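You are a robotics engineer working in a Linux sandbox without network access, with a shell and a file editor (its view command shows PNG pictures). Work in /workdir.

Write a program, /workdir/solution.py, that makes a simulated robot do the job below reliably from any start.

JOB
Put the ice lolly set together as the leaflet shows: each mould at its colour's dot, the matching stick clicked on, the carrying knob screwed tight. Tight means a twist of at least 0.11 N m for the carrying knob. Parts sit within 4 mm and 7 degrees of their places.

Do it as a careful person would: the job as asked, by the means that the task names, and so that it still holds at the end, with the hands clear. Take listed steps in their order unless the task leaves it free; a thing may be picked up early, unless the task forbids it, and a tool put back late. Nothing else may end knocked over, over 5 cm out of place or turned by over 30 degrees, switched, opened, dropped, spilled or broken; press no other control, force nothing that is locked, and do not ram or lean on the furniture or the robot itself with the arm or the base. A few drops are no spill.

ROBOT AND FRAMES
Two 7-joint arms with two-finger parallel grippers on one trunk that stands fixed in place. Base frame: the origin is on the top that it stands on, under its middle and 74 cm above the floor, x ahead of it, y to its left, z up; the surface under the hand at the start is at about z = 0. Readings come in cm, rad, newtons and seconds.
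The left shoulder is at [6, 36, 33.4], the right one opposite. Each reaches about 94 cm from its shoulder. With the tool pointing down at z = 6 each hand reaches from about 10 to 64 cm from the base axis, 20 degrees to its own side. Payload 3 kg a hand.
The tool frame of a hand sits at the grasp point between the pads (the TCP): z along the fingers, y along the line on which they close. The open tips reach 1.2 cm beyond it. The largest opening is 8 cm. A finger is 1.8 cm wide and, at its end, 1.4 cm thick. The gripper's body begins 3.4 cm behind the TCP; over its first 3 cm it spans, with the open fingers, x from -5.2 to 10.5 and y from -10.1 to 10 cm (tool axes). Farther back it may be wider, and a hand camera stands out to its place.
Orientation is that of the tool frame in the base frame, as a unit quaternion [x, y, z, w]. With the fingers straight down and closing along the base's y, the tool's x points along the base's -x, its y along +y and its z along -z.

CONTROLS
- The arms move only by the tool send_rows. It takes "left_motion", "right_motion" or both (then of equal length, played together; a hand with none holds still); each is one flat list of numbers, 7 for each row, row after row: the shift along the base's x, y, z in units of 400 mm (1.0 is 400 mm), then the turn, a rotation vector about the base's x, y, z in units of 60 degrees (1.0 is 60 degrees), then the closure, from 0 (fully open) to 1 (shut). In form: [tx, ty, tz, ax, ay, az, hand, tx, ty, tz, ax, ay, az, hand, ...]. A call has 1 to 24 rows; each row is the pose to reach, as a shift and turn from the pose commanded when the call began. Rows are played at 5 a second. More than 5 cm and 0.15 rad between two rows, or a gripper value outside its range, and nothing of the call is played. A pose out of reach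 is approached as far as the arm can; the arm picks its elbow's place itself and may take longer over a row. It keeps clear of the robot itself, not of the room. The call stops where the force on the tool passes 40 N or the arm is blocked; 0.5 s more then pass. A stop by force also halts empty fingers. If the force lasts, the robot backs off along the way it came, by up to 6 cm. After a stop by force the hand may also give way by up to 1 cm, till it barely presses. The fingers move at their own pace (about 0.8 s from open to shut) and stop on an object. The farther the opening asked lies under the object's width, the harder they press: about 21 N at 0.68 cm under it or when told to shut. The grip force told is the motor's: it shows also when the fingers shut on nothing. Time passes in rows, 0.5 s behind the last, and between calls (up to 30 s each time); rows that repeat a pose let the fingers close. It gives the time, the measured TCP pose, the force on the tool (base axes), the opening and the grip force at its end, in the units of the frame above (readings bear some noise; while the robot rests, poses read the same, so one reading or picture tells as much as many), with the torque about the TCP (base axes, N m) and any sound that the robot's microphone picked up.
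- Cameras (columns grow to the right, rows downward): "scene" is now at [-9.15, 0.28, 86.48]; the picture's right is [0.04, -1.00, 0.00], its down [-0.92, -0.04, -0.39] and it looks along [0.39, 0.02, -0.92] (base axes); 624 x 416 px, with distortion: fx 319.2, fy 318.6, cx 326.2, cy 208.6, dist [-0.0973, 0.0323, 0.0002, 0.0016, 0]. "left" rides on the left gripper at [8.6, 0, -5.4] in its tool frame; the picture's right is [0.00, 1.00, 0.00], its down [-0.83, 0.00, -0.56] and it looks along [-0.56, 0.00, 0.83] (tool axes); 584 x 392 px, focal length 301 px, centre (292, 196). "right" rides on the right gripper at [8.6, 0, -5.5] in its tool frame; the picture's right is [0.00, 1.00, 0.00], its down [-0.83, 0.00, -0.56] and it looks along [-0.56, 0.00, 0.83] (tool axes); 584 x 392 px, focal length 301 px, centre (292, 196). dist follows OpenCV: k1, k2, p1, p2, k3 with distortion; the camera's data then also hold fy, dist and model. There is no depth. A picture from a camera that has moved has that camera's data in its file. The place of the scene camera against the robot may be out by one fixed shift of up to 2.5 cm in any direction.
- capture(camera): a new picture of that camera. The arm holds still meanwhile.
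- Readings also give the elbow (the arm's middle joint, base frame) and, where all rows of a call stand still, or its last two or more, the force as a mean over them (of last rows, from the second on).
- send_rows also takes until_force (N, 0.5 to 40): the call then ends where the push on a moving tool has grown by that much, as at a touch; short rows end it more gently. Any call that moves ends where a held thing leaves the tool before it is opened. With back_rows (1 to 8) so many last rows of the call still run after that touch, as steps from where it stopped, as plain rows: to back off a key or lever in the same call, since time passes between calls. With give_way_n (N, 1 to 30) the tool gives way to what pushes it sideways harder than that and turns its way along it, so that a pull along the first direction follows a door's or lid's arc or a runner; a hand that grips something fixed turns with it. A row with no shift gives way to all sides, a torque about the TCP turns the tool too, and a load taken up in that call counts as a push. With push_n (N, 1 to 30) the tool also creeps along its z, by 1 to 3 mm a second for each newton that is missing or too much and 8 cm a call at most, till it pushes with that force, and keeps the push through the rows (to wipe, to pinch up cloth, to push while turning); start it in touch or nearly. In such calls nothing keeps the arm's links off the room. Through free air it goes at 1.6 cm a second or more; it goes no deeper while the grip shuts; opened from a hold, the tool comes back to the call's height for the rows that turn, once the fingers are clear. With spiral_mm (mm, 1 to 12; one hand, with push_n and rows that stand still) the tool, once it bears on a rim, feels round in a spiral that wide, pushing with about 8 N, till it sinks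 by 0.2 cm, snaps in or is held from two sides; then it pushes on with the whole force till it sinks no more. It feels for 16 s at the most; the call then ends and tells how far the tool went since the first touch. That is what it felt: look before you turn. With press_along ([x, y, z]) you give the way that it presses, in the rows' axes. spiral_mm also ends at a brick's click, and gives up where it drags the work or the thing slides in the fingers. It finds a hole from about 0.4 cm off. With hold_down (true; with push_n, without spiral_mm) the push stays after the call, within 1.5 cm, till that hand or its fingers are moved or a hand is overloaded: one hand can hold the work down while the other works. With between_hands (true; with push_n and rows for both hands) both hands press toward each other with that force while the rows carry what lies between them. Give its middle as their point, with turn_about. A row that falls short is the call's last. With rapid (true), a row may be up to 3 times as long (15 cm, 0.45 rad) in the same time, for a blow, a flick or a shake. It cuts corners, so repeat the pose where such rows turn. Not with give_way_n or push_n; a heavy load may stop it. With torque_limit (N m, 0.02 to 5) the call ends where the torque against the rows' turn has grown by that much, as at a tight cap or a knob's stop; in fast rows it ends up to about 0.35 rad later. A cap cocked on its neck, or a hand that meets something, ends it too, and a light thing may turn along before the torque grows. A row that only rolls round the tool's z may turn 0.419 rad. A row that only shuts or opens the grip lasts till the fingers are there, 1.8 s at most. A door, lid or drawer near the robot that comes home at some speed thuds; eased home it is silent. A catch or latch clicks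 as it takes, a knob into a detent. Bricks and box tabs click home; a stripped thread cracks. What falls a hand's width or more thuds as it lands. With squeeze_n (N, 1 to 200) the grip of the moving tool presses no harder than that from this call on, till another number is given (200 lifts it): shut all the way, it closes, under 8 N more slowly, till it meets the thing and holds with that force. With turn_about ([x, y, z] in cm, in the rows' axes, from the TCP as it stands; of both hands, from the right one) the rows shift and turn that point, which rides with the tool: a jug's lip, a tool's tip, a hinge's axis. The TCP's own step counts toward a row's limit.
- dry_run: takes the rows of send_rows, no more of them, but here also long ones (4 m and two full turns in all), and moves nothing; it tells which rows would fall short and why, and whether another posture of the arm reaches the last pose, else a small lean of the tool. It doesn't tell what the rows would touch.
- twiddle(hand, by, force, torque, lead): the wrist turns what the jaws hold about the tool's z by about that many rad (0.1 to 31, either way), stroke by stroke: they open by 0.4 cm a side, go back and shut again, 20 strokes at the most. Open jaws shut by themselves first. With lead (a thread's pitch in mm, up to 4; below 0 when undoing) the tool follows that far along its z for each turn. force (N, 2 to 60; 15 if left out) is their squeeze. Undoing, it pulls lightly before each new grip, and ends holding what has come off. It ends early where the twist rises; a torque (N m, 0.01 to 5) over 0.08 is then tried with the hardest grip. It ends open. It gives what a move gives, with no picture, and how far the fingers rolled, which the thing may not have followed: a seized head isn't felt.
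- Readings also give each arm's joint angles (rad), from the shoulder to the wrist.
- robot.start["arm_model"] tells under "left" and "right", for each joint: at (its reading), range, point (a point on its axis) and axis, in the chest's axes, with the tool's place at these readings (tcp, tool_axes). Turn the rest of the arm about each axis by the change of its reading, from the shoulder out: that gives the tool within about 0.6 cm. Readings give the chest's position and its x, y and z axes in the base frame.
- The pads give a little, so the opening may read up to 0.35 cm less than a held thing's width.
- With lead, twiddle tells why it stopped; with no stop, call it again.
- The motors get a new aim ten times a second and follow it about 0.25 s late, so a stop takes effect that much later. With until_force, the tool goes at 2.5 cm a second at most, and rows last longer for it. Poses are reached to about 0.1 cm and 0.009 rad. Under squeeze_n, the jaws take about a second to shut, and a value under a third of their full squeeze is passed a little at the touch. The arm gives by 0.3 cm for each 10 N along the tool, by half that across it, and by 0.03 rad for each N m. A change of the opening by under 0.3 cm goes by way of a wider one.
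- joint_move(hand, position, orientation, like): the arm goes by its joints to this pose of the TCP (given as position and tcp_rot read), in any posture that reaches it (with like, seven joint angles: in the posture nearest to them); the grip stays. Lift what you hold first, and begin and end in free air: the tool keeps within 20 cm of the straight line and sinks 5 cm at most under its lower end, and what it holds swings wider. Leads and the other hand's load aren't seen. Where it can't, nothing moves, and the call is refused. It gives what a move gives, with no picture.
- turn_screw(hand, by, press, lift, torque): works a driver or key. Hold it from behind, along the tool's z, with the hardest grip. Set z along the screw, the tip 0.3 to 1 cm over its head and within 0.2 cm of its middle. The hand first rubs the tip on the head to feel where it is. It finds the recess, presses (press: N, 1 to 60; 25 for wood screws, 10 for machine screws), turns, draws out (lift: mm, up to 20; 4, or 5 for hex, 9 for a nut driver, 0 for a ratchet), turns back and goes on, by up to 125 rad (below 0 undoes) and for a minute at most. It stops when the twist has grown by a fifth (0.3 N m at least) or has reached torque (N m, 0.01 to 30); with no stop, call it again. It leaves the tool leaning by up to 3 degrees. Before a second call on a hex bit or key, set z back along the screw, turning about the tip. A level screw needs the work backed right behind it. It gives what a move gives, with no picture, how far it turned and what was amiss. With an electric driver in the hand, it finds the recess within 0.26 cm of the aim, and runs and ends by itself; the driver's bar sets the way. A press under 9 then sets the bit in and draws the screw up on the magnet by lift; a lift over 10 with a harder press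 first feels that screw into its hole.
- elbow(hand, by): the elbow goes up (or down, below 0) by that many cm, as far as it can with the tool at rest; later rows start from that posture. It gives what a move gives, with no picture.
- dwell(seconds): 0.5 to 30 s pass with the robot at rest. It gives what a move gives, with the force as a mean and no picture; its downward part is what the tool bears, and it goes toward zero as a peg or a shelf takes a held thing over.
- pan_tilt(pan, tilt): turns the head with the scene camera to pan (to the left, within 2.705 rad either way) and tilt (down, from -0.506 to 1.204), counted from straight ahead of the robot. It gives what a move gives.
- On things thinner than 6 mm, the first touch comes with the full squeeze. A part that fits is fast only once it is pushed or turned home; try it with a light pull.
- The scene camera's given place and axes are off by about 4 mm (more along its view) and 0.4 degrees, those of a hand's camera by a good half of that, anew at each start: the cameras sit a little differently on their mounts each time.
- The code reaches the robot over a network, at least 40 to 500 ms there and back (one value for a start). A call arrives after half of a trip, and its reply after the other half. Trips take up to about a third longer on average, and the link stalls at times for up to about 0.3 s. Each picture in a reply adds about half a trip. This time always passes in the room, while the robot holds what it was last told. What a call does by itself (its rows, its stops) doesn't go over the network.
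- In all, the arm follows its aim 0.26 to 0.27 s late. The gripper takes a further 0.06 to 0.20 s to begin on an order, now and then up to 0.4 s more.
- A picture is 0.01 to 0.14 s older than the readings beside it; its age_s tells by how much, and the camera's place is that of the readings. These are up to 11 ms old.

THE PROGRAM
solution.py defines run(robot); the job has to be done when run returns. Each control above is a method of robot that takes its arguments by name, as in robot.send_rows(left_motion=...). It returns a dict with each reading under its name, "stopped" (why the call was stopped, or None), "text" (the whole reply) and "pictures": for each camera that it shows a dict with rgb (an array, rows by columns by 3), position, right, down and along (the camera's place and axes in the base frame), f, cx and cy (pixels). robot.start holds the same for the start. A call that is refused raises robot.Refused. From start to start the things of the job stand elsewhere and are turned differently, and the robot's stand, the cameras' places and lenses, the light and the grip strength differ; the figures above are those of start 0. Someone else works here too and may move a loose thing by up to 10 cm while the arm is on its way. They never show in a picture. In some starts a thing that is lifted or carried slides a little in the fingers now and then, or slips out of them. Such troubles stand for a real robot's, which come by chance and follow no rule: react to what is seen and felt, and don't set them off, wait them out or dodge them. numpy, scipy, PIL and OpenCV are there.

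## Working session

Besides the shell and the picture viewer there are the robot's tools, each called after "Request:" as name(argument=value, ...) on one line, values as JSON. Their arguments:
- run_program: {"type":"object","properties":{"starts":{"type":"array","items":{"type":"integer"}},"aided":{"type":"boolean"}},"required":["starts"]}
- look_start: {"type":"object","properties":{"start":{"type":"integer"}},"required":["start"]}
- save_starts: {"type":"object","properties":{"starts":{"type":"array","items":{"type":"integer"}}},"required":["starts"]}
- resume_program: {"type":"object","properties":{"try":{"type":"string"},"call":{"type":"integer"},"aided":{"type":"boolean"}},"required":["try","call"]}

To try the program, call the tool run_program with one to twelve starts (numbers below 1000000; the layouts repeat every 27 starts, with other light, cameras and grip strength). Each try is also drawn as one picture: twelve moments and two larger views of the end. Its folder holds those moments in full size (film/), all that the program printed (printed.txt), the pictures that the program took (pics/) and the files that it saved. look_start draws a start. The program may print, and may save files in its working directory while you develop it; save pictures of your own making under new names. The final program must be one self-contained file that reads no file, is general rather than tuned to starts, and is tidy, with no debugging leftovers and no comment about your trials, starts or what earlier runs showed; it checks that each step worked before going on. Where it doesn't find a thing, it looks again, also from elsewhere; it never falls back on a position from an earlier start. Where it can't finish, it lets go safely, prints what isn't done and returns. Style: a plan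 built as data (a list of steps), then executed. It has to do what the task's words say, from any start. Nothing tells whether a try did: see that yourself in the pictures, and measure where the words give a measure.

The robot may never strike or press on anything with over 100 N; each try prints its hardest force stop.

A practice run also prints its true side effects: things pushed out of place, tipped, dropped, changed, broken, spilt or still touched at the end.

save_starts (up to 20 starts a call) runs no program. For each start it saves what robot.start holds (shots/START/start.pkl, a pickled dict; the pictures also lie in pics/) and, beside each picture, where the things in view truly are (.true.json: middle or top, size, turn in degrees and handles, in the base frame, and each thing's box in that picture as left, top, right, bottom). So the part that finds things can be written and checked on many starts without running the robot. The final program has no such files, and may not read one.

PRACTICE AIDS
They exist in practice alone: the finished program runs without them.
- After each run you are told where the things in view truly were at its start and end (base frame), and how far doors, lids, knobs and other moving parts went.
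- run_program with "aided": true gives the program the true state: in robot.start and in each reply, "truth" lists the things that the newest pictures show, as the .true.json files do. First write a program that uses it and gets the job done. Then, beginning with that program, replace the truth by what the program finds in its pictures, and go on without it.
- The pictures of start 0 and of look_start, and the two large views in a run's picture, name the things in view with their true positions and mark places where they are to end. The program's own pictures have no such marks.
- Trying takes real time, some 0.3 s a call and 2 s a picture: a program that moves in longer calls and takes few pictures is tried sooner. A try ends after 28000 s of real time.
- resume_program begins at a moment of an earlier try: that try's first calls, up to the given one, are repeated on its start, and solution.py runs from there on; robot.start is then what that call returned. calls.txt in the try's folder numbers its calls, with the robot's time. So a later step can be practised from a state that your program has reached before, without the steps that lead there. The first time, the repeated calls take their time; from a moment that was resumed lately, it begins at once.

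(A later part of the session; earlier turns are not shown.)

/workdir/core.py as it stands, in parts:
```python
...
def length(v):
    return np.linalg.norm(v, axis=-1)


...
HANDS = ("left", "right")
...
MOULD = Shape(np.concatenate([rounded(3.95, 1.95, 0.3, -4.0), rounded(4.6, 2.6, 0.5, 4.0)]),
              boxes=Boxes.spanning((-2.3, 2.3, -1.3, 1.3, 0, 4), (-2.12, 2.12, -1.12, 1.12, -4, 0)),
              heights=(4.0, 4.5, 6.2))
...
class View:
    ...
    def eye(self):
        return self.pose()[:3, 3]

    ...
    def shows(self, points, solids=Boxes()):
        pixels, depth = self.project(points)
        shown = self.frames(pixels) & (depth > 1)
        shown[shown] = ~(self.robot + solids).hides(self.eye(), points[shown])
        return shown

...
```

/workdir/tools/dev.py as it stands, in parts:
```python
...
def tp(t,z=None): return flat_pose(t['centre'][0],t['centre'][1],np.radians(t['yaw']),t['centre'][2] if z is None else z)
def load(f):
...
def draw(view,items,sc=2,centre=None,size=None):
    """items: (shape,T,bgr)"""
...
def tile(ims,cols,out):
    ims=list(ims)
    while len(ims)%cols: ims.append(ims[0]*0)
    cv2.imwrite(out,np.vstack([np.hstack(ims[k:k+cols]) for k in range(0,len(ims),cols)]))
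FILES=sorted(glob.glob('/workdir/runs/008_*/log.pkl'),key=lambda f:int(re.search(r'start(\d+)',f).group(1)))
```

```bash
cd /workdir && cat src/50_finding.py src/60_robot.py
```

```text
# ----------------------------------------------------------------------------
# Finding things in a set of pictures.
# ----------------------------------------------------------------------------

class Volume:
    """A grid of points and what each picture shows at them."""

    def __init__(self, views, low, high, step, solids=None):
        self.views, self.low, self.step = views, np.array(low, float), step
        self.points = np.stack(np.meshgrid(*[np.arange(a, b, step, dtype=np.float32) for a, b in zip(low, high)],
                                           indexing="ij"), -1)
        self.pixels, self.shown = [], []
        for view in views:
            pixels, depth = view.project(self.points)
            shown = view.frames(pixels) & (depth > 3) & (sample(view.unmasked(), pixels) > 0.9)
            if solids:
                shown[shown] = ~solids.hides(view.eye(), self.points[shown])
            self.pixels.append(np.float32(pixels[shown]))
            self.shown.append(shown)
        self.count = np.sum(self.shown, 0)

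    def gather(self, image_of, blur, combine=np.add):
        """The sum, or another combination, of one image for each picture."""
        result = np.zeros(self.count.shape, np.float32)
        for view, pixels, shown in zip(self.views, self.pixels, self.shown):
            image = cv2.GaussianBlur(image_of(view), (0, 0), blur)
            result[shown] = combine(result[shown], sample(image, pixels))
        return result

    def somewhere(self, image_of, blur=1.5):
        """High where at least one picture has it, and a half where none sees the point."""
        return np.where(self.count > 0, self.gather(image_of, blur, np.maximum), 0.5).astype(np.float32)

    def scan(self, values, centres, turns, probes):
        """The mean of values at the probes, for each centre and each turn of the probes about it."""
        strides = np.array([values.shape[1] * values.shape[2], values.shape[2], 1])
        offsets = (np.rint(apply(turns, probes) / self.step) @ strides).astype(np.int32)
        bases = (np.rint((centres - self.low) / self.step) @ strides).astype(np.int32)
        return np.array([values.take(base + offsets, mode="clip").mean(-1) for base in bases])


def lattice(xs, ys, zs):
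    return np.array(list(itertools.product(xs, ys, zs)), float)


def best_of(scores, centres, turns):
    centre, which = np.unravel_index(scores.argmax(), scores.shape)
    return shift(centres[centre]) @ turns[which], scores.max()


def find_rack(views):
    """The pose that explains most of the small round patches of colour as the rack's dots."""
    marks, kinds = [], []
    for view, (kind, colour) in itertools.product(views, enumerate(COLOURS)):
        patches = np.uint8(view.map(colour) > 0.5)
        for contour in cv2.findContours(patches, cv2.RETR_EXTERNAL, cv2.CHAIN_APPROX_NONE)[0]:
            if 10 < len(contour) < 200:
                centre, radius = cv2.minEnclosingCircle(np.float32(view.on_plane(contour[:, 0], RACK_TOP)[:, :2]))
                if 0.5 < radius < 0.95:
                    marks.append(complex(*centre))
                    kinds.append(kind)
    marks, kinds = np.array(marks), np.array(kinds, int)
    dots = np.array([complex(*RACK_DOTS[colour][:2]) for colour in COLOURS])[kinds]
    seen, true = marks[:, None] - marks, dots[:, None] - dots
    i, j = np.nonzero((true != 0) & (np.abs(np.abs(seen) - np.abs(true)) < 0.7))
    if not len(i):
        return None
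    spin = np.exp(1j * np.angle(seen[i, j] / true[i, j]))
    centre = marks[i] - spin * dots[i]
    explained = np.abs(centre[:, None] + spin[:, None] * dots - marks) < 0.8
    best = explained.sum(1).argmax()
    if len(set(kinds[explained[best]])) < 3:
        return None
    return flat_pose(centre[best].real, centre[best].imag, np.angle(spin[best]))


def dot_edges(views, rack, solids, reach):
    edges = [Edges(view, DOTS[colour], colour, rack, solids, reach) for view in views for colour in COLOURS]
    return [found for found in edges if len(found.points) > 8 and found.weights.mean() > 0.5]


def calibrate(views, lenses, rack, solids):
    """Fits the rack's pose and the cameras' seats on their mounts to the dots; gives that pose."""
    spread = np.concatenate([ON_TABLE] + [MOUNT_SPREAD] * len(lenses))
    for reach in (0.8, 0.4, 0.2, 0.15):
        edges, seats = dot_edges(views, rack, solids, reach), [lens.offset for lens in lenses]

        def misses(step):
            for lens, seat, part in zip(lenses, seats, step[6:].reshape(-1, 6)):
                lens.offset = nudged(seat, part)
            moved = nudged(rack, step[:6])
            return np.concatenate([found.misses(moved) for found in edges])

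        prior = np.concatenate([np.zeros(6)] + [difference(seat, np.eye(4)) for seat in seats])
        step = settle(lambda steps: np.array([misses(step) for step in steps]),
                      np.concatenate([found.weights for found in edges]), spread, prior, max(0.6, 4 * reach))
        misses(step)
        rack = nudged(rack, step[:6])
    return rack


def find_table(views):
    """Where the wood ends at the back, at the right and at the left."""
    top = Volume(views, (0, -90, 0), (95, 90, 0.1), 0.25)
    wood = top.gather(lambda view: view.map("wood"), 0.7, np.maximum)[..., 0]
    seen = top.count[..., 0] > 0

    def end(axis, sign, beyond):
        share = (wood.sum(1 - axis) / (seen.sum(1 - axis) + 20))[::sign]
        places = np.moveaxis(top.points[..., 0, axis], axis, 0)[::sign, 0]
        drop = np.convolve(share, np.repeat([-1, 1], 6), "same")
        return places[np.argmax(drop * (sign * places > beyond))]

    return end(0, 1, 55), end(1, -1, 48), end(1, 1, 45)


def find_stand(volume, taken):
    """The drying stand: a grey plate with wood to be seen around it."""
    grey = 1 - volume.somewhere(lambda view: view.map("wood"))
    grey *= volume.somewhere(lambda view: np.maximum(view.map("white"), view.map("any")))
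    centres = volume.points[:, :, round(STAND_TOP / volume.step)]
    centres = centres[grey[:, :, round(STAND_TOP / volume.step)] > 0.6]
    centres = centres[(taken.distances(centres).min(-1) > 6) & (np.abs(centres[:, 1]) < 60)]
    if not len(centres):
        return None
    turns = turn(2, np.radians(np.arange(0, 180, 4)))
    inside = lattice(np.linspace(-11.3, 11.3, 7), np.linspace(-7.3, 7.3, 5), [0])
    around = np.concatenate([lattice(np.linspace(-11, 11, 6), (-10.3, 10.3), [0]),
                             lattice((-14.3, 14.3), np.linspace(-7, 7, 4), [0])])
    scores = volume.scan(grey, centres, turns, inside) - 0.6 * volume.scan(grey, centres, turns, around)
    T, score = best_of(scores, centres * [1, 1, 0], turns)
    return fit(volume.views, [(STAND, "white")], T, taken, ON_TABLE, (1.5, 1.0, 0.5, 0.3))[0] if score > 0.55 else None


def find_leaflet(volume):
    """The leaflet: a large sloping face, turned to the robot, through which no wood is seen."""
    solid = 1 - volume.somewhere(lambda view: view.map("wood"))
    other = volume.somewhere(lambda view: 1 - view.map("paper"))
    centres = lattice(np.arange(35, 72), np.arange(-30, 31), [0])
    turns = turn(2, np.radians(np.arange(-114, -65, 3)))
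    slope = LEAFLET_TOP - LEAFLET_FOOT
    face = np.array([LEAFLET_FOOT + up * slope + [x, 0, 0]
                     for up in (0.04, 0.12, 0.3, 0.6) for x in np.linspace(-19.8, 19.8, 9)])
    before = lattice(np.linspace(-19, 19, 9), [LEAFLET_FOOT[1] - 1.5], [0])
    beside = np.array([LEAFLET_FOOT + up * slope + [x, 0, 0] for up in (0.02, 0.1, 0.2, 0.3) for x in (-22.4, 22.4)])
    scores = (volume.scan(solid, centres, turns, face) + 0.3 * volume.scan(1 - other, centres, turns, face)
              + 0.5 * volume.scan(other, centres, turns, before) + 0.5 * volume.scan(other, centres, turns, beside))
    T, _ = best_of(scores, centres, turns)
    return fit(volume.views, [(LEAFLET, "paper")], T, Boxes(), ON_TABLE, (1.5, 1.0, 0.6))[0]


def find_heaps(volume, left_edge):
    """Boxes for the large patches of colour on the table, such as clothes."""
    heaps = Boxes()
    layer = round(2 / volume.step)
    for colour in COLOURS:
        share = volume.gather(lambda view: view.map(colour), 1.5)[:, :, layer] / np.maximum(volume.count[:, :, layer], 1)
        patches = ndimage.binary_opening((share > 0.55) & (volume.points[:, :, layer, 1] < left_edge - 1), np.ones((5, 5)))
        labels, count = ndimage.label(patches)
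        for label in range(1, count + 1):
            xy = volume.points[:, :, layer, :2][labels == label]
            if len(xy) * volume.step ** 2 > 80:
                variances, axes = np.linalg.eigh(np.cov(xy.T))
                a, b = 2 * np.sqrt(variances)
                spans = [(-u * a, u * a, -v * b, v * b, 0, top)
                         for u, v, top in ((0.85, 0.35, 4), (0.35, 0.85, 4), (0.62, 0.62, 8.5))]
                heaps += Boxes.spanning(*spans).at(flat_pose(*xy.mean(0), np.arctan2(axes[1, 0], axes[0, 0])))
    return heaps


def spread_out(points, count):
    chosen = [points[0]]
    distance = np.full(len(points), np.inf)
    for _ in range(count - 1):
        distance = np.minimum(distance, length(points - chosen[-1]))
        chosen.append(points[distance.argmax()])
    return np.array(chosen)


@functools.cache
def probes(shape):
    """Points within a shape, and points a little outside it."""
    points = lattice(*[np.arange(-reach, reach + 0.01, 0.15) for reach in (3.9, 3.0, 6.3)])
    distance = shape.boxes.distances(points).min(-1)
    return spread_out(points[distance < -0.12], 36), spread_out(points[np.abs(distance - 0.9) < 0.1], 44)


def presence(volume, colour):
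    """The share of the pictures that show the colour at each point, not counting those where another part is in front."""
    hits = volume.gather(lambda view: view.specks(colour), 0.7)
    hidden = volume.gather(lambda view: np.maximum(view.map("any") - view.map(colour), 0), 0.7)
    return (hits + 0.1) / (volume.count - 0.7 * hidden + 0.4)


def sightings(volume, colour, allowed, most=4):
    """The places where the pictures agree best on a colour."""
    agreed = presence(volume, colour) ** 3 * allowed * (volume.count > 1)
    strength = ndimage.gaussian_filter(agreed, 1.2 / volume.step, mode="constant")
    places = []
    while len(places) < most and strength.max() > 0.008:
        places.append(volume.points.reshape(-1, 3)[strength.argmax()])
        strength[length((volume.points - places[-1]) * [1, 1, 0.5]) < 5.5] = 0
    return places


def lowest(shape, T):
    return apply(T, shape.points)[..., 2].min(-1)


def unlike(shape, A, B):
    """How far the points of a shape lie apart in two poses, whichever way round it is."""
    points = shape.boxes.corners().reshape(-1, 3) * ([0, 0, 1] if shape.is_round else 1)
    return np.minimum(*[length(apply(A, points * [s, s, 1]) - apply(B, points)).max(-1) for s in (1, -1)])


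def guesses(volume, values, shape, centres, turns, most):
    """The most promising poses of a shape, all different."""
    inside, outside = probes(shape)
    scores = volume.scan(values, centres, turns, inside) - 0.7 * volume.scan(values, centres, turns, outside)
    scores[centres[:, 2:] + lowest(shape, turns) < -0.6] = -1
    centre, which = np.unravel_index(np.argsort(-scores, None)[:400], scores.shape)
    poses, chosen = shift(centres[centre]) @ turns[which], []
    while len(poses) and len(chosen) < most:
        chosen.append(poses[0])
        poses = poses[unlike(shape, poses, poses[0]) > 2.2]
    return chosen


def fit_part(views, part, T, solids, **options):
    """A part's pose near T, and how well it matches.  A pose within another thing matches less."""
    solids = solids.near(T[:3, 3], 40)
    upright = T[2, 2] > 0.9995
    shape = MOULD_MOUTH if upright and part.shape is MOULD else part.shape
    options.setdefault("spread", UPRIGHT if upright else ANY_POSE)
    T, edges = fit(views, [(shape, part.colour)], T, solids, **options)
    points = apply(T, probes(part.shape)[0])
    if upright:
        points = points[points[:, 2] > T[2, 3] + 1.2]
    within = (solids.distances(points).min(-1, initial=9) < -0.15).mean()
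    return T, match(edges) - within - 0.3 * max(0, -0.3 - lowest(part.shape, T))


def find_part(views, part, places, solids, upright):
    """The best pose of a part near one of the places, upright or lying anyhow, and how well it matches."""
    steps, count = np.arange(-3, 3.1), 1 if part.shape.is_round else 6
    if upright:
        turns, most = turn(2, np.arange(2 * count) * np.pi / (2 * count)), 1
        offsets = lattice(steps * 0.7, steps * 0.7, part.shape.heights)
    else:
        turns = frame_along(sphere_points(130), EX)[:, None] @ turn(2, np.arange(count) * np.pi / count)
        turns, most = turns.reshape(-1, 4, 4), 8
        offsets = lattice(steps, steps, np.arange(1.3, 6.5) + max(0, min(place[2] for place in places) - 7))
    found = []
    for place in places:
        seeing = sorted((view for view in views if view.frames(view.project(place)[0], -10)),
                        key=lambda view: length(view.eye() - place))[:6]
        volume = Volume(seeing, (*place[:2] - 9, -1), (*place[:2] + 9, 17), 0.45, solids.near(place, 12))
        values = presence(volume, part.colour) ** 1.5
        for T in guesses(volume, values, part.shape, place * [1, 1, 0] + offsets, turns, most):
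            found.append(fit_part(seeing, part, T, solids, reaches=(1.2, 0.8, 0.5)) + (seeing,))
    return max([fit_part(seeing, part, T, solids, reaches=(0.8, 0.5, 0.3, 0.2, 0.15))
                for T, _, seeing in sorted(found, key=lambda one: -one[1])[:1 if upright else 3]],
               key=lambda one: one[1])
# ----------------------------------------------------------------------------
# Driving the robot.
# ----------------------------------------------------------------------------

RESTING = np.array([0.0, -0.25, 0.0, 1.55, 0.0, 1.45, 0.0])


class Trouble(Exception):
    """Something went other than planned."""


class Hand:
    """One arm with its gripper and camera, as last read."""

    def __init__(self, name, start):
        self.name = name
        self.arm = Arm(start["arm_model"][name], np.array(start["chest position"]))
        self.read(start)
        self.aim = self.tool
        self.closure = 0.0
        self.load = None
        self.held = np.eye(4)
        self.barred = []

    def read(self, reply):
        self.q = np.array(reply[self.name + "_joint angles"])
        self.tool = pose(Rotation.from_quat(reply[self.name + "_tcp_rot"]).as_matrix(),
                         reply[self.name + "_position"])
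        self.opening = reply[self.name + "_opening"]
        self.force = np.array(reply[self.name + "_wrist_force"])
        self.torque = np.array(reply[self.name + "_wrist_torque"])

    def carried(self):
        """The gripper and its load, in the tool's frame."""
        boxes = gripper(self.opening)
        return boxes + self.load.shape.boxes.at(self.held) if self.load else boxes

    def balls(self):
        return self.arm.balls(self.arm.frames(self.q))

    def outline(self):
        """The arm and gripper as boxes, for telling what they hide."""
        frames = self.arm.frames(self.q)
        links = Boxes(frames[BALL_LINK] @ shift(self.arm.ball_places), np.outer(BALL_RADIUS, [0.9] * 3))
        return links + self.arm.foot + gripper(self.opening).at(self.tool)


class Robot:
    """Moves the two hands clear of what the scene holds."""

    def __init__(self, link, scene):
        self.link, self.scene = link, scene
        self.hands = [Hand(name, link.start) for name in HANDS]
        self.dice = np.random.default_rng(0)

    def other(self, hand):
        return self.hands[hand is self.hands[0]]

    def call(self, control, **arguments):
        reply = getattr(self.link, control)(**arguments)
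        for hand in self.hands:
            hand.read(reply)
        return reply

    def space(self, hand, carried=None, without=(), alone=False):
        """The hand's space now or, if alone, with the other arm out of the way."""
        other = self.other(hand)
        solids = self.scene.solids(without) + other.arm.foot
        carried = hand.carried() if carried is None else carried
        if alone:
            return Space(hand.arm, carried, solids, other.arm.balls(other.arm.frames(RESTING))[ROOT_BALLS])
        return Space(hand.arm, carried, solids + other.carried().at(other.tool), other.balls())

    def travel(self, hand, goal, tool=None):
        """Goes through free air to a posture; tool is the exact pose wanted there."""
        for _ in range(4):
            space = self.space(hand)
            way = space.route(hand.q, goal, self.dice, hand.barred)
            if way is None:
                break
            legs = [q for a, b in zip([hand.q] + way, way) for q in space.legs(a, b)]
            tools = [hand.arm.tool(q) for q in legs]
            tools[-1] = tools[-1] if tool is None else tool
            if all(self.swing(hand, q, T) for q, T in zip(legs, tools)):
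                return
            if np.abs(hand.barred[-1] - goal).max() < 0.12:
                break
        raise Trouble(f"no way for the {hand.name} arm")

    def swing(self, hand, q, tool):
        try:
            reply = self.call("joint_move", hand=hand.name, position=tool[:3, 3].tolist(), like=q.tolist(),
                              orientation=Rotation.from_matrix(tool[:3, :3]).as_quat().tolist())
        except self.link.Refused:
            hand.barred.append(q)
            return False
        hand.aim = hand.tool if reply["stopped"] else tool
        if reply["stopped"]:
            raise Trouble(f"the {hand.name} arm was stopped: {reply['stopped']}")
        return True

    def rest(self, hand):
        if np.abs(hand.q - RESTING)[:6].max() > 0.15:
            self.travel(hand, np.append(RESTING[:6], np.clip(hand.q[6], -1, 1)))

    def rows(self, hand, poses, **options):
        """Plays poses as rows."""
        steps = difference(hand.aim, np.array(poses)) / np.repeat([40.0, np.pi / 3], 3)
        rows = np.column_stack([steps, np.full(len(steps), hand.closure)])
        reply = self.call("send_rows", **{hand.name + "_motion": rows.ravel().tolist()}, **options)
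        hand.aim = hand.tool if reply["stopped"] or "push_n" in options else poses[-1]
        return reply

    def glide(self, hand, goal, step=2.0, settle=0, **options):
        """Moves the tool in a straight line; gives the reason if it was stopped."""
        move = difference(hand.aim, goal)
        count = int(max(length(move[:3]) / step, length(move[3:]) / 0.1)) + 1
        poses = list(nudged(hand.aim, np.linspace(0, 1, count + 1)[1:, None] * move))
        poses += poses[-1:] * settle
        for first in range(0, len(poses), 24):
            reply = self.rows(hand, poses[first:first + 24], **options)
            if reply["stopped"]:
                break
        return reply

    def jaws(self, hand, opening, **options):
        hand.closure = float(np.clip(1 - opening / WIDEST, 0, 1))
        return self.rows(hand, [hand.aim], **options)

    def outlooks(self, hand, eyes, target, rolls=12):
        """Free postures that put the camera at one of the eyes, looking at the target.

        Gives the postures, what each costs, and the number of its eye.
        """
        cameras = frame_along(np.asarray(target) - eyes, EY)[:, None] @ turn(2, np.arange(rolls) * 2 * np.pi / rolls)
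        cameras[..., :3, 3] = eyes[:, None]
        tools = cameras.reshape(-1, 4, 4) @ inverse(CAMERA_MOUNT)
        space = self.space(hand, alone=True)
        fitting = np.flatnonzero(space.solids.gap(space.carried.at(tools)) > TRAVEL_MARGIN)
        q, index = hand.arm.postures(tools[fitting], margin=0.15)
        cost = hand.arm.awkwardness(q) + 0.25 * length(q - hand.q)
        return q, cost, fitting[index] // rolls

    def cheapest(self, hand, space, q, cost, margin=TRAVEL_MARGIN):
        """The number of the cheapest posture that is free, or None."""
        order = np.argsort(cost)
        for batch in np.array_split(order, len(order) // 150 + 1)[:20]:
            if len(batch):
                free = space.clearance(q[batch]) > margin
                for other in hand.barred:
                    free &= np.abs(q[batch] - other).max(1) > 0.2
                if free.any():
                    return batch[free.argmax()]
        return None
```

```bash
cd /workdir && cat tools/dev.py tools/testfind.py tools/showlog.py build.py py; cat /tmp/survey1.py
```

```text
import sys; sys.path[:0]=['/workdir','/workdir/tools']
from core import *
import pickle,glob,time,re
def truth(L): return {t['name']:t for l in L for t in (l.get('truth') or [])}
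def tp(t,z=None): return flat_pose(t['centre'][0],t['centre'][1],np.radians(t['yaw']),t['centre'][2] if z is None else z)
def load(f):
    L=pickle.load(open(f,'rb')); s=int(re.search(r'start(\d+)',f).group(1))
    d=pickle.load(open(f'/workdir/shots/{s%27}/start.pkl','rb')); hands=[Hand(h,d) for h in HANDS]
    lens={h:Lens() for h in HANDS}; V=[]
    for l in L:
        if l['cam']=='scene': continue
        for h in hands: h.q=l['q'][h.name]; h.tool=l['tool'][h.name]; h.opening=l['opening'][h.name]
        v=View(l['pic'],l['tool'][l['cam']],lens[l['cam']],joined(h.outline() for h in hands)); v.tag=l['tag']; v.cam=l['cam']; v.log=l; V.append(v)
    return V,lens,truth(L),d,hands
def draw(view,items,sc=2,centre=None,size=None):
    """items: (shape,T,bgr)"""
    im=cv2.resize(view.rgb[...,::-1].astype(np.uint8),None,fx=sc,fy=sc,interpolation=cv2.INTER_CUBIC)
    for shape,T,col in items:
        if T is None: continue
        p,n=silhouette(view,shape,T)
        for u,v in (view.project(apply(T,p))[0]+.5)*sc:
            if abs(u)<1e4 and abs(v)<1e4: cv2.circle(im,(int(u),int(v)),1,col,-1)
    if centre is not None:
        u,v=((view.project(np.asarray(centre))[0])*sc).clip(-1e4,1e4); im=cv2.warpAffine(im,np.float32([[1,0,size/2-u],[0,1,size/2-v]]),(size,size))
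    return im
def tile(ims,cols,out):
    ims=list(ims)
    while len(ims)%cols: ims.append(ims[0]*0)
    cv2.imwrite(out,np.vstack([np.hstack(ims[k:k+cols]) for k in range(0,len(ims),cols)]))
FILES=sorted(glob.glob('/workdir/runs/008_*/log.pkl'),key=lambda f:int(re.search(r'start(\d+)',f).group(1)))
from dev import *
from multiprocessing import Pool
cv2.setNumThreads(1)
def one(f):
    V,lens,Tr,d,hands=load(f); S=[v for v in V if v.tag=='survey']; t=time.time(); A=[v for v in V if v.tag in('survey','rack')]
    if 'all' in sys.argv: A=V
    for h in HANDS: lens[h].balance([v for v in S if v.cam==h])
    R=find_rack(S); R=calibrate([v for v in V if v.tag in('survey','rack')],list(lens.values()),R,Boxes())
    tab=find_table(S); vol=Volume(S,(-5,-80,0),(85,80,20),1.0)
    lf=find_leaflet(vol); st=find_stand(vol,RACK.boxes.at(R)+LEAFLET.boxes.at(lf)+hands[0].arm.foot+hands[1].arm.foot); hp=find_heaps(vol,tab[2])
    solids=RACK.boxes.at(R)+LEAFLET.boxes.at(lf)+STAND.boxes.at(st)+hp
    vol=Volume(A,(-2,tab[1],0.5),(tab[0],tab[2]-1,13),1.0,solids)
    allowed=(solids+hp.grown(1.5)).distances(vol.points).min(-1)>0.3
    parts=[Thing(c+' lolly '+n,s,c) for c in COLOURS for n,s in (('mould',MOULD),('stick',STICK))]+[Thing('carrying knob',KNOB,'white')]
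    out=[]; res={}
    fixed=solids; solids=solids+hands[0].arm.foot+hands[1].arm.foot+Boxes.spanning((-12,7,-5,5,0,20)); allowed=solids.distances(vol.points).min(-1)>0.3; Q={}; PL={}
    for up,good in ((True,.6),(False,.5)):
      for p in parts:
        if p.pose is not None: continue
        others=joined(o.solids() for o in parts if o is not p); same=joined(o.solids() for o in parts if o is not p and o.colour==p.colour)
        pl=sightings(vol,p.colour,allowed&(same.distances(vol.points).min(-1,initial=9)>1.5)); PL[p]=pl
        T,q=find_part(A,p,pl,fixed+others,up) if pl else (None,0)
        if q>good or not up: p.pose=T
        Q[p]=Q.get(p,())+(q,)
    for p in parts:
        T=p.pose; q=Q[p][-1]; tr=Tr[p.name]; pl=PL[p]; res[p.name]=(T,q)
        if T is None: out.append(f'{p.name} NONE'); continue
        e=T[:3,3]-tr['centre']; tilt=np.degrees(np.arccos(T[2,2])); yaw=(np.degrees(np.arctan2(T[1,0],T[0,0]))-tr['yaw']+90)%180-90
        bad=length(e)>.25 or abs(tilt-tr['tilt'])>4 or q<.6 or (tr['tilt']<5 and p.shape is not KNOB and abs(yaw)>3)
        res[p.name]+=(e,tilt-tr['tilt'],yaw)
        if bad: out.append(f"\n    {p.name} q{np.round(Q[p],2)} e{e.round(2)} tilt {tilt:.0f}/{tr['tilt']} yaw {yaw:.0f} near {min(length(x-tr['centre']) for x in pl):.1f}")
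    pickle.dump(dict(res=res,rack=R,leaf=lf,stand=st,heaps=hp,table=tab,off={h:(lens[h].offset,lens[h].gains) for h in HANDS}),open(f[:-7]+'found.pkl','wb'))
    return f[18:26]+' t%.0f '%(time.time()-t)+''.join(out)
if __name__=='__main__':
    fs=[f for f in FILES if not any(a.isdigit() for a in sys.argv) or re.search(r'start(\d+)',f).group(1) in sys.argv]
    for o in Pool(2).imap(one,fs): print(o,flush=True)
import sys,pickle,cv2,numpy as np
L=pickle.load(open(sys.argv[1]+'/log.pkl','rb')); cols=int(sys.argv[3]); sc=float(sys.argv[4])
idx=[int(a) for a in sys.argv[5:]] or range(len(L)); ims=[]
for i in idx:
    im=cv2.resize(L[i]['pic']['rgb'][:392,:584,::-1],None,fx=sc,fy=sc,interpolation=cv2.INTER_CUBIC); cv2.putText(im,f"{i} {L[i]['cam']} {L[i]['tag']}",(3,14),0,.5,(0,255,255)); ims.append(im)
while len(ims)%cols: ims.append(ims[0]*0)
cv2.imwrite(sys.argv[2],np.vstack([np.hstack(ims[k:k+cols]) for k in range(0,len(ims),cols)]))
import glob,sys
def build(out='solution.py',extra=(),upto='99'):
    parts=[open(f).read().strip('\n') for f in sorted(glob.glob('/workdir/src/*.py')) if f.split('/')[-1][:2]<=upto]+[open(f).read().strip('\n') for f in extra]
    open('/workdir/'+out,'w').write('\n\n\n'.join(parts)+'\n')
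if __name__=='__main__':
    build('core.py'); build('solution.py',sys.argv[1:])
#!/bin/bash
cd /workdir; OMP_NUM_THREADS=1 OPENBLAS_NUM_THREADS=1 PYTHONPATH=$PYTHONPATH:/workdir:/workdir/tools exec python "$@"
import pickle
class Scene0:
    def __init__(s):
        s.room=Boxes.spanning((-100,100,-100,100,-10,0),(-16,8,-6.5,6.5,0,100),(-100,100,-100,-54,0,200),(64,100,-100,100,0,200))
        s.b=s.room+Boxes.spanning((16,100,-100,100,0,27))
    def solids(s,without=()): return s.b
LOG=[]
def shot(R,cam,tag=''):
    r=R.link.capture(camera=cam)
    LOG.append(dict(cam=cam,tag=tag,pic=r['pictures'][cam],truth=r.get('truth'),q={h.name:h.q for h in R.hands},tool={h.name:h.tool for h in R.hands},opening={h.name:h.opening for h in R.hands}))
def look(R,h,eye,target,tag=''):
    eyes=np.array(eye,float)+np.array([[0,0,0],[4,0,0],[-4,0,0],[0,4,0],[0,-4,0],[0,0,4]])
    q,c,i=R.outlooks(h,eyes,target); k=R.cheapest(h,R.space(h),q,c+0.3*(i>0))
    if k is None: print('none',tag); return
    try: R.travel(h,q[k])
    except Trouble as e: print(e); return
    shot(R,h.name,tag)
def run(robot):
    S=Scene0(); R=Robot(robot,S); L,Rt=R.hands
    for h in R.hands:
        up=shift(0,0,max(0,36-h.tool[2,3]))@h.tool; R.glide(h,up,4)
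        if up[0,3]>52: R.glide(h,shift(52-up[0,3],0,2)@up,4)
        R.rest(h)
    shot(R,'scene','rest')
    for h in R.hands:
        m=np.array([1,1 if h is L else -1,1])
        for e,t in (((50,38,44),(48,42,0)),((34,42,42),(24,42,0)),((26,14,42),(24,26,0)),((46,6,42),(38,6,0))):
            look(R,h,m*e,m*t,'survey')
        T={t['name']:t for l in LOG for t in l['truth']}
        lf=T['lolly leaflet']['centre']; keep=S.b
        S.b=S.room+Boxes.spanning((12,100,-100,100,0,11),(lf[0]-11,100,lf[1]-23,lf[1]+23,0,27))
        c=np.array(T['lolly rack']['centre'])*[1,1,0]+[0,0,5]
        look(R,h,c+m*[7,9,23],c,'rack'); look(R,h,c+m*[-4,-9,23],c,'rack')
        for n,t in T.items():
            if (h is Rt and 'stick' in n and t['centre'][2]<5.5) or (h is L and 'knob' in n):
                c=np.array(t['centre']); d=unit(np.array([35,-10 if h is Rt else 15,60])-c); look(R,h,c+24*d,c,n)
        R.rest(h); S.b=keep
    pickle.dump(LOG,open('log.pkl','wb'))
```

View /workdir/start0/pics/000_scene.png

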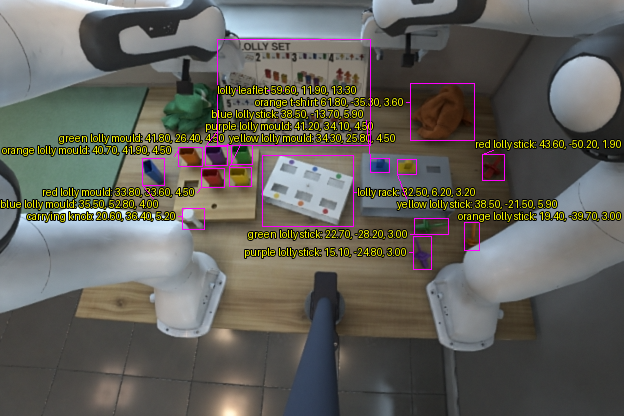

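```bash
cd /workdir && cat > /tmp/lay.py <<'E'
import json,numpy as np
for s in range(27):
    T={}
    for c in ('scene','left','right'):
        try:
            for t in json.load(open(f'/workdir/shots/{s}/pics/000_{c}.true.json')): T[t['name']]=t
        except Exception as e:
            try:
                d=json.load(open(f'/workdir/shots/{s}/pics/000_{c}.true.json'))
                for t in d[[k for k in d if isinstance(d[k],list)][0]]: T[t['name']]=t
            except Exception as e2: print(e2)
    f=lambda n:(f"({T[n]['centre'][0]:.0f},{T[n]['centre'][1]:.0f},{T[n]['yaw']:.0f})" if n in T else '?')
    ly=[f"{n.split()[0][:3]}{n.split()[-1][0]}({t['centre'][0]:.0f},{t['centre'][1]:.0f},{t['centre'][2]:.1f},t{t.get('tilt',0):.0f})" for n,t in T.items() if ('mould' in n or 'stick' in n or 'knob' in n) and 'block' not in n and (t.get('tilt',0)>3)]
    print(s,'rack',f('lolly rack'),'blk',f('mould block'),'std',f('drying stand'),'leaf',f('lolly leaflet'),'knob',f('carrying knob'),len(T),' '.join(ly))
E
./py /tmp/lay.py
```

```text
0 rack (32,6,73) blk ? std ? leaf (60,12,-89) knob (21,36,-113) 16 reds(44,-50,1.9,t106) oras(19,-40,3.0,t119) gres(23,-28,3.0,t119) purs(15,-25,3.0,t120)
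1 rack (19,2,45) blk ? std ? leaf (61,0,-89) knob (20,25,97) 16 reds(54,-32,3.0,t119) oras(18,-44,3.0,t120) yels(64,-30,3.0,t119)
2 rack (20,8,13) blk ? std (30,-22,-93) leaf (53,-1,-89) knob (21,32,-137) 16 oras(27,-36,5.7,t11) purs(11,-22,1.9,t106) cark(21,32,3.4,t83)
3 rack (33,0,-177) blk (34,28,-90) std ? leaf (61,6,-89) knob (21,20,-60) 16 reds(39,-42,1.9,t106) oras(21,-25,1.9,t106) gres(20,-20,1.9,t106)
4 rack (28,6,-103) blk ? std ? leaf (58,11,-88) knob (21,36,4) 16 gres(18,-10,1.9,t106) blus(42,-0,3.0,t119)
5 rack (30,0,-70) blk ? std (33,-29,-105) leaf (61,-5,-91) knob (22,21,-99) 16 reds(44,-41,3.0,t119) yels(44,-35,1.9,t106)
6 rack (28,-10,169) blk ? std (32,-37,-94) leaf (58,-7,-91) knob (19,23,56) 16 reds(46,-41,1.3,t76) yels(43,-40,2.6,t106)
7 rack (28,6,-10) blk (34,34,-90) std ? leaf ? knob ? 16 reds(53,-20,1.9,t106) oras(22,-28,3.0,t120)
8 rack (30,-4,-86) blk ? std (34,-32,-90) leaf (61,-8,-87) knob (20,29,-100) 16 oras(23,-47,1.9,t106) blus(43,-13,1.9,t106)
9 rack (23,2,-70) blk ? std ? leaf (60,-6,-96) knob (20,37,173) 16 reds(40,-52,1.9,t106) oras(34,-56,1.9,t106) gres(8,-24,3.0,t119)
10 rack (22,-1,70) blk ? std ? leaf ? knob (20,22,14) 16 yels(46,-23,3.0,t120) blus(28,-13,3.0,t120)
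11 rack (17,0,-98) blk ? std (39,-25,-87) leaf (61,1,-91) knob (18,26,54) 16 reds(32,-44,3.0,t119) oras(29,-42,2.2,t68) yels(49,-20,1.9,t106) gres(24,-20,1.9,t106)
12 rack (28,3,170) blk ? std ? leaf (59,-0,-91) knob (22,24,157) 16 reds(26,-52,1.9,t106) gres(20,-25,1.9,t106) purs(20,-32,1.9,t106)
13 rack (33,4,-163) blk ? std ? leaf ? knob (27,28,90) 16 reds(33,-54,1.9,t106) oras(20,-34,2.2,t68) gres(20,-21,3.0,t120) purs(21,-26,2.2,t68)
14 rack (29,-7,-155) blk ? std ? leaf (61,-12,-90) knob (19,26,123) 16 oras(41,-54,3.0,t120) gres(24,-24,4.7,t7) purs(20,-33,1.9,t106)
15 rack (25,0,-47) blk ? std ? leaf (62,7,-89) knob (26,31,80) 16 blus(48,-8,2.9,t99)
16 rack (26,-4,-90) blk ? std ? leaf (56,-0,-91) knob (12,19,25) 16 gres(17,-23,1.9,t106)
17 rack (27,-6,-5) blk ? std (30,-34,-91) leaf ? knob (15,19,142) 16 reds(38,-64,3.8,t135) oras(26,-61,3.0,t120) blus(40,-37,1.9,t106)
18 rack (33,2,-31) blk ? std ? leaf (60,-2,-92) knob (22,34,107) 16 reds(46,-44,1.9,t106) oras(25,-41,3.0,t119) gres(16,-21,1.9,t106) purs(24,-26,3.0,t120)
19 rack (25,-1,-167) blk ? std ? leaf (54,10,-89) knob (16,29,88) 16 oras(19,-34,1.9,t106) gres(18,-22,3.0,t119) purs(19,-28,1.8,t70)
20 rack (25,5,14) blk ? std (32,-26,-92) leaf (55,3,-90) knob (14,25,107) 16 reds(46,-39,2.2,t64) yels(42,-21,1.9,t106) blus(42,11,1.9,t106)
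21 rack (23,0,-31) blk ? std (34,-26,-90) leaf ? knob (19,23,-166) 16 reds(44,-41,1.9,t106) oras(28,-47,1.9,t106) yels(51,-23,3.0,t120) blus(50,-4,3.0,t119)
22 rack (21,-1,18) blk ? std ? leaf (56,4,-89) knob (18,28,85) 16 reds(42,-54,3.0,t120) yels(47,-31,3.0,t120)
23 rack (24,-4,-2) blk ? std (34,-32,-90) leaf (60,-9,-92) knob (20,20,175) 16 gres(25,-21,3.0,t111) purs(22,-34,3.0,t119)
24 rack (35,-5,25) blk ? std ? leaf (62,0,-91) knob (22,28,-23) 16 reds(51,-41,2.5,t63) yels(52,-26,1.9,t106) blus(46,-23,1.9,t106)
25 rack (27,-9,-93) blk ? std (33,-35,-88) leaf (61,-10,-90) knob (20,20,-123) 16 reds(51,-51,1.9,t106) yels(49,-28,1.9,t106) blus(44,-18,3.0,t120)
26 rack (27,-2,-13) blk ? std ? leaf (61,0,-91) knob (21,37,-136) 16 reds(50,-31,1.6,t87) oras(30,-56,3.0,t120) yels(45,-40,3.0,t119) blus(47,-2,3.0,t119)
```

```bash
cd /workdir && cat > /tmp/m1.py <<'E'
from dev import *
ims=[]
for f in FILES[:3]:
    V,lens,Tr,d,hands=load(f); F=pickle.load(open(f[:-7]+'found.pkl','rb'))
    for h in HANDS: lens[h].offset,lens[h].gains=F['off'][h]
    for c in ('red','yellow','green','blue'):
        t=Tr[c+' lolly mould']; T=tp(t)
        vs=sorted([v for v in V if v.shows(T[None,:3,3])[0]],key=lambda v:length(v.eye()-T[:3,3]))
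        v=vs[0]; sc=int(length(v.eye()-T[:3,3])/5.5)
        ims.append(draw(v,[(MOULD,T,(255,255,255))],sc,T[:3,3]+[0,0,1.5],330))
tile(ims,4,'view/a.png')
print(Tr['red lolly mould'],Tr['red lolly stick'],Tr['carrying knob'],Tr['lolly rack'])
E
./py /tmp/m1.py
```

```text
{'name': 'red lolly mould', 'centre': [29.5, 33.5, 4.5], 'size': [4.6, 2.6, 8.0], 'yaw': -90.0, 'tilt': 0, 'foot_top_z': [0.5, 8.5]} {'name': 'red lolly stick', 'centre': [33.7, -30.2, 5.9], 'size': [5.4, 3.2, 9.4], 'yaw': -93.0, 'tilt': 0, 'foot_top_z': [1.2, 10.6]} {'name': 'carrying knob', 'centre': [21.4, 31.7, 3.4], 'size': [3.2, 3.2, 10.3], 'yaw': -137.0, 'tilt': 83, 'foot_top_z': [0.9, 5.8]} {'name': 'lolly rack', 'centre': [20.4, 8.0, 3.2], 'size': [22.6, 13.6, 6.3], 'yaw': 13.0, 'tilt': 0, 'foot_top_z': [0.0, 6.3]}
```

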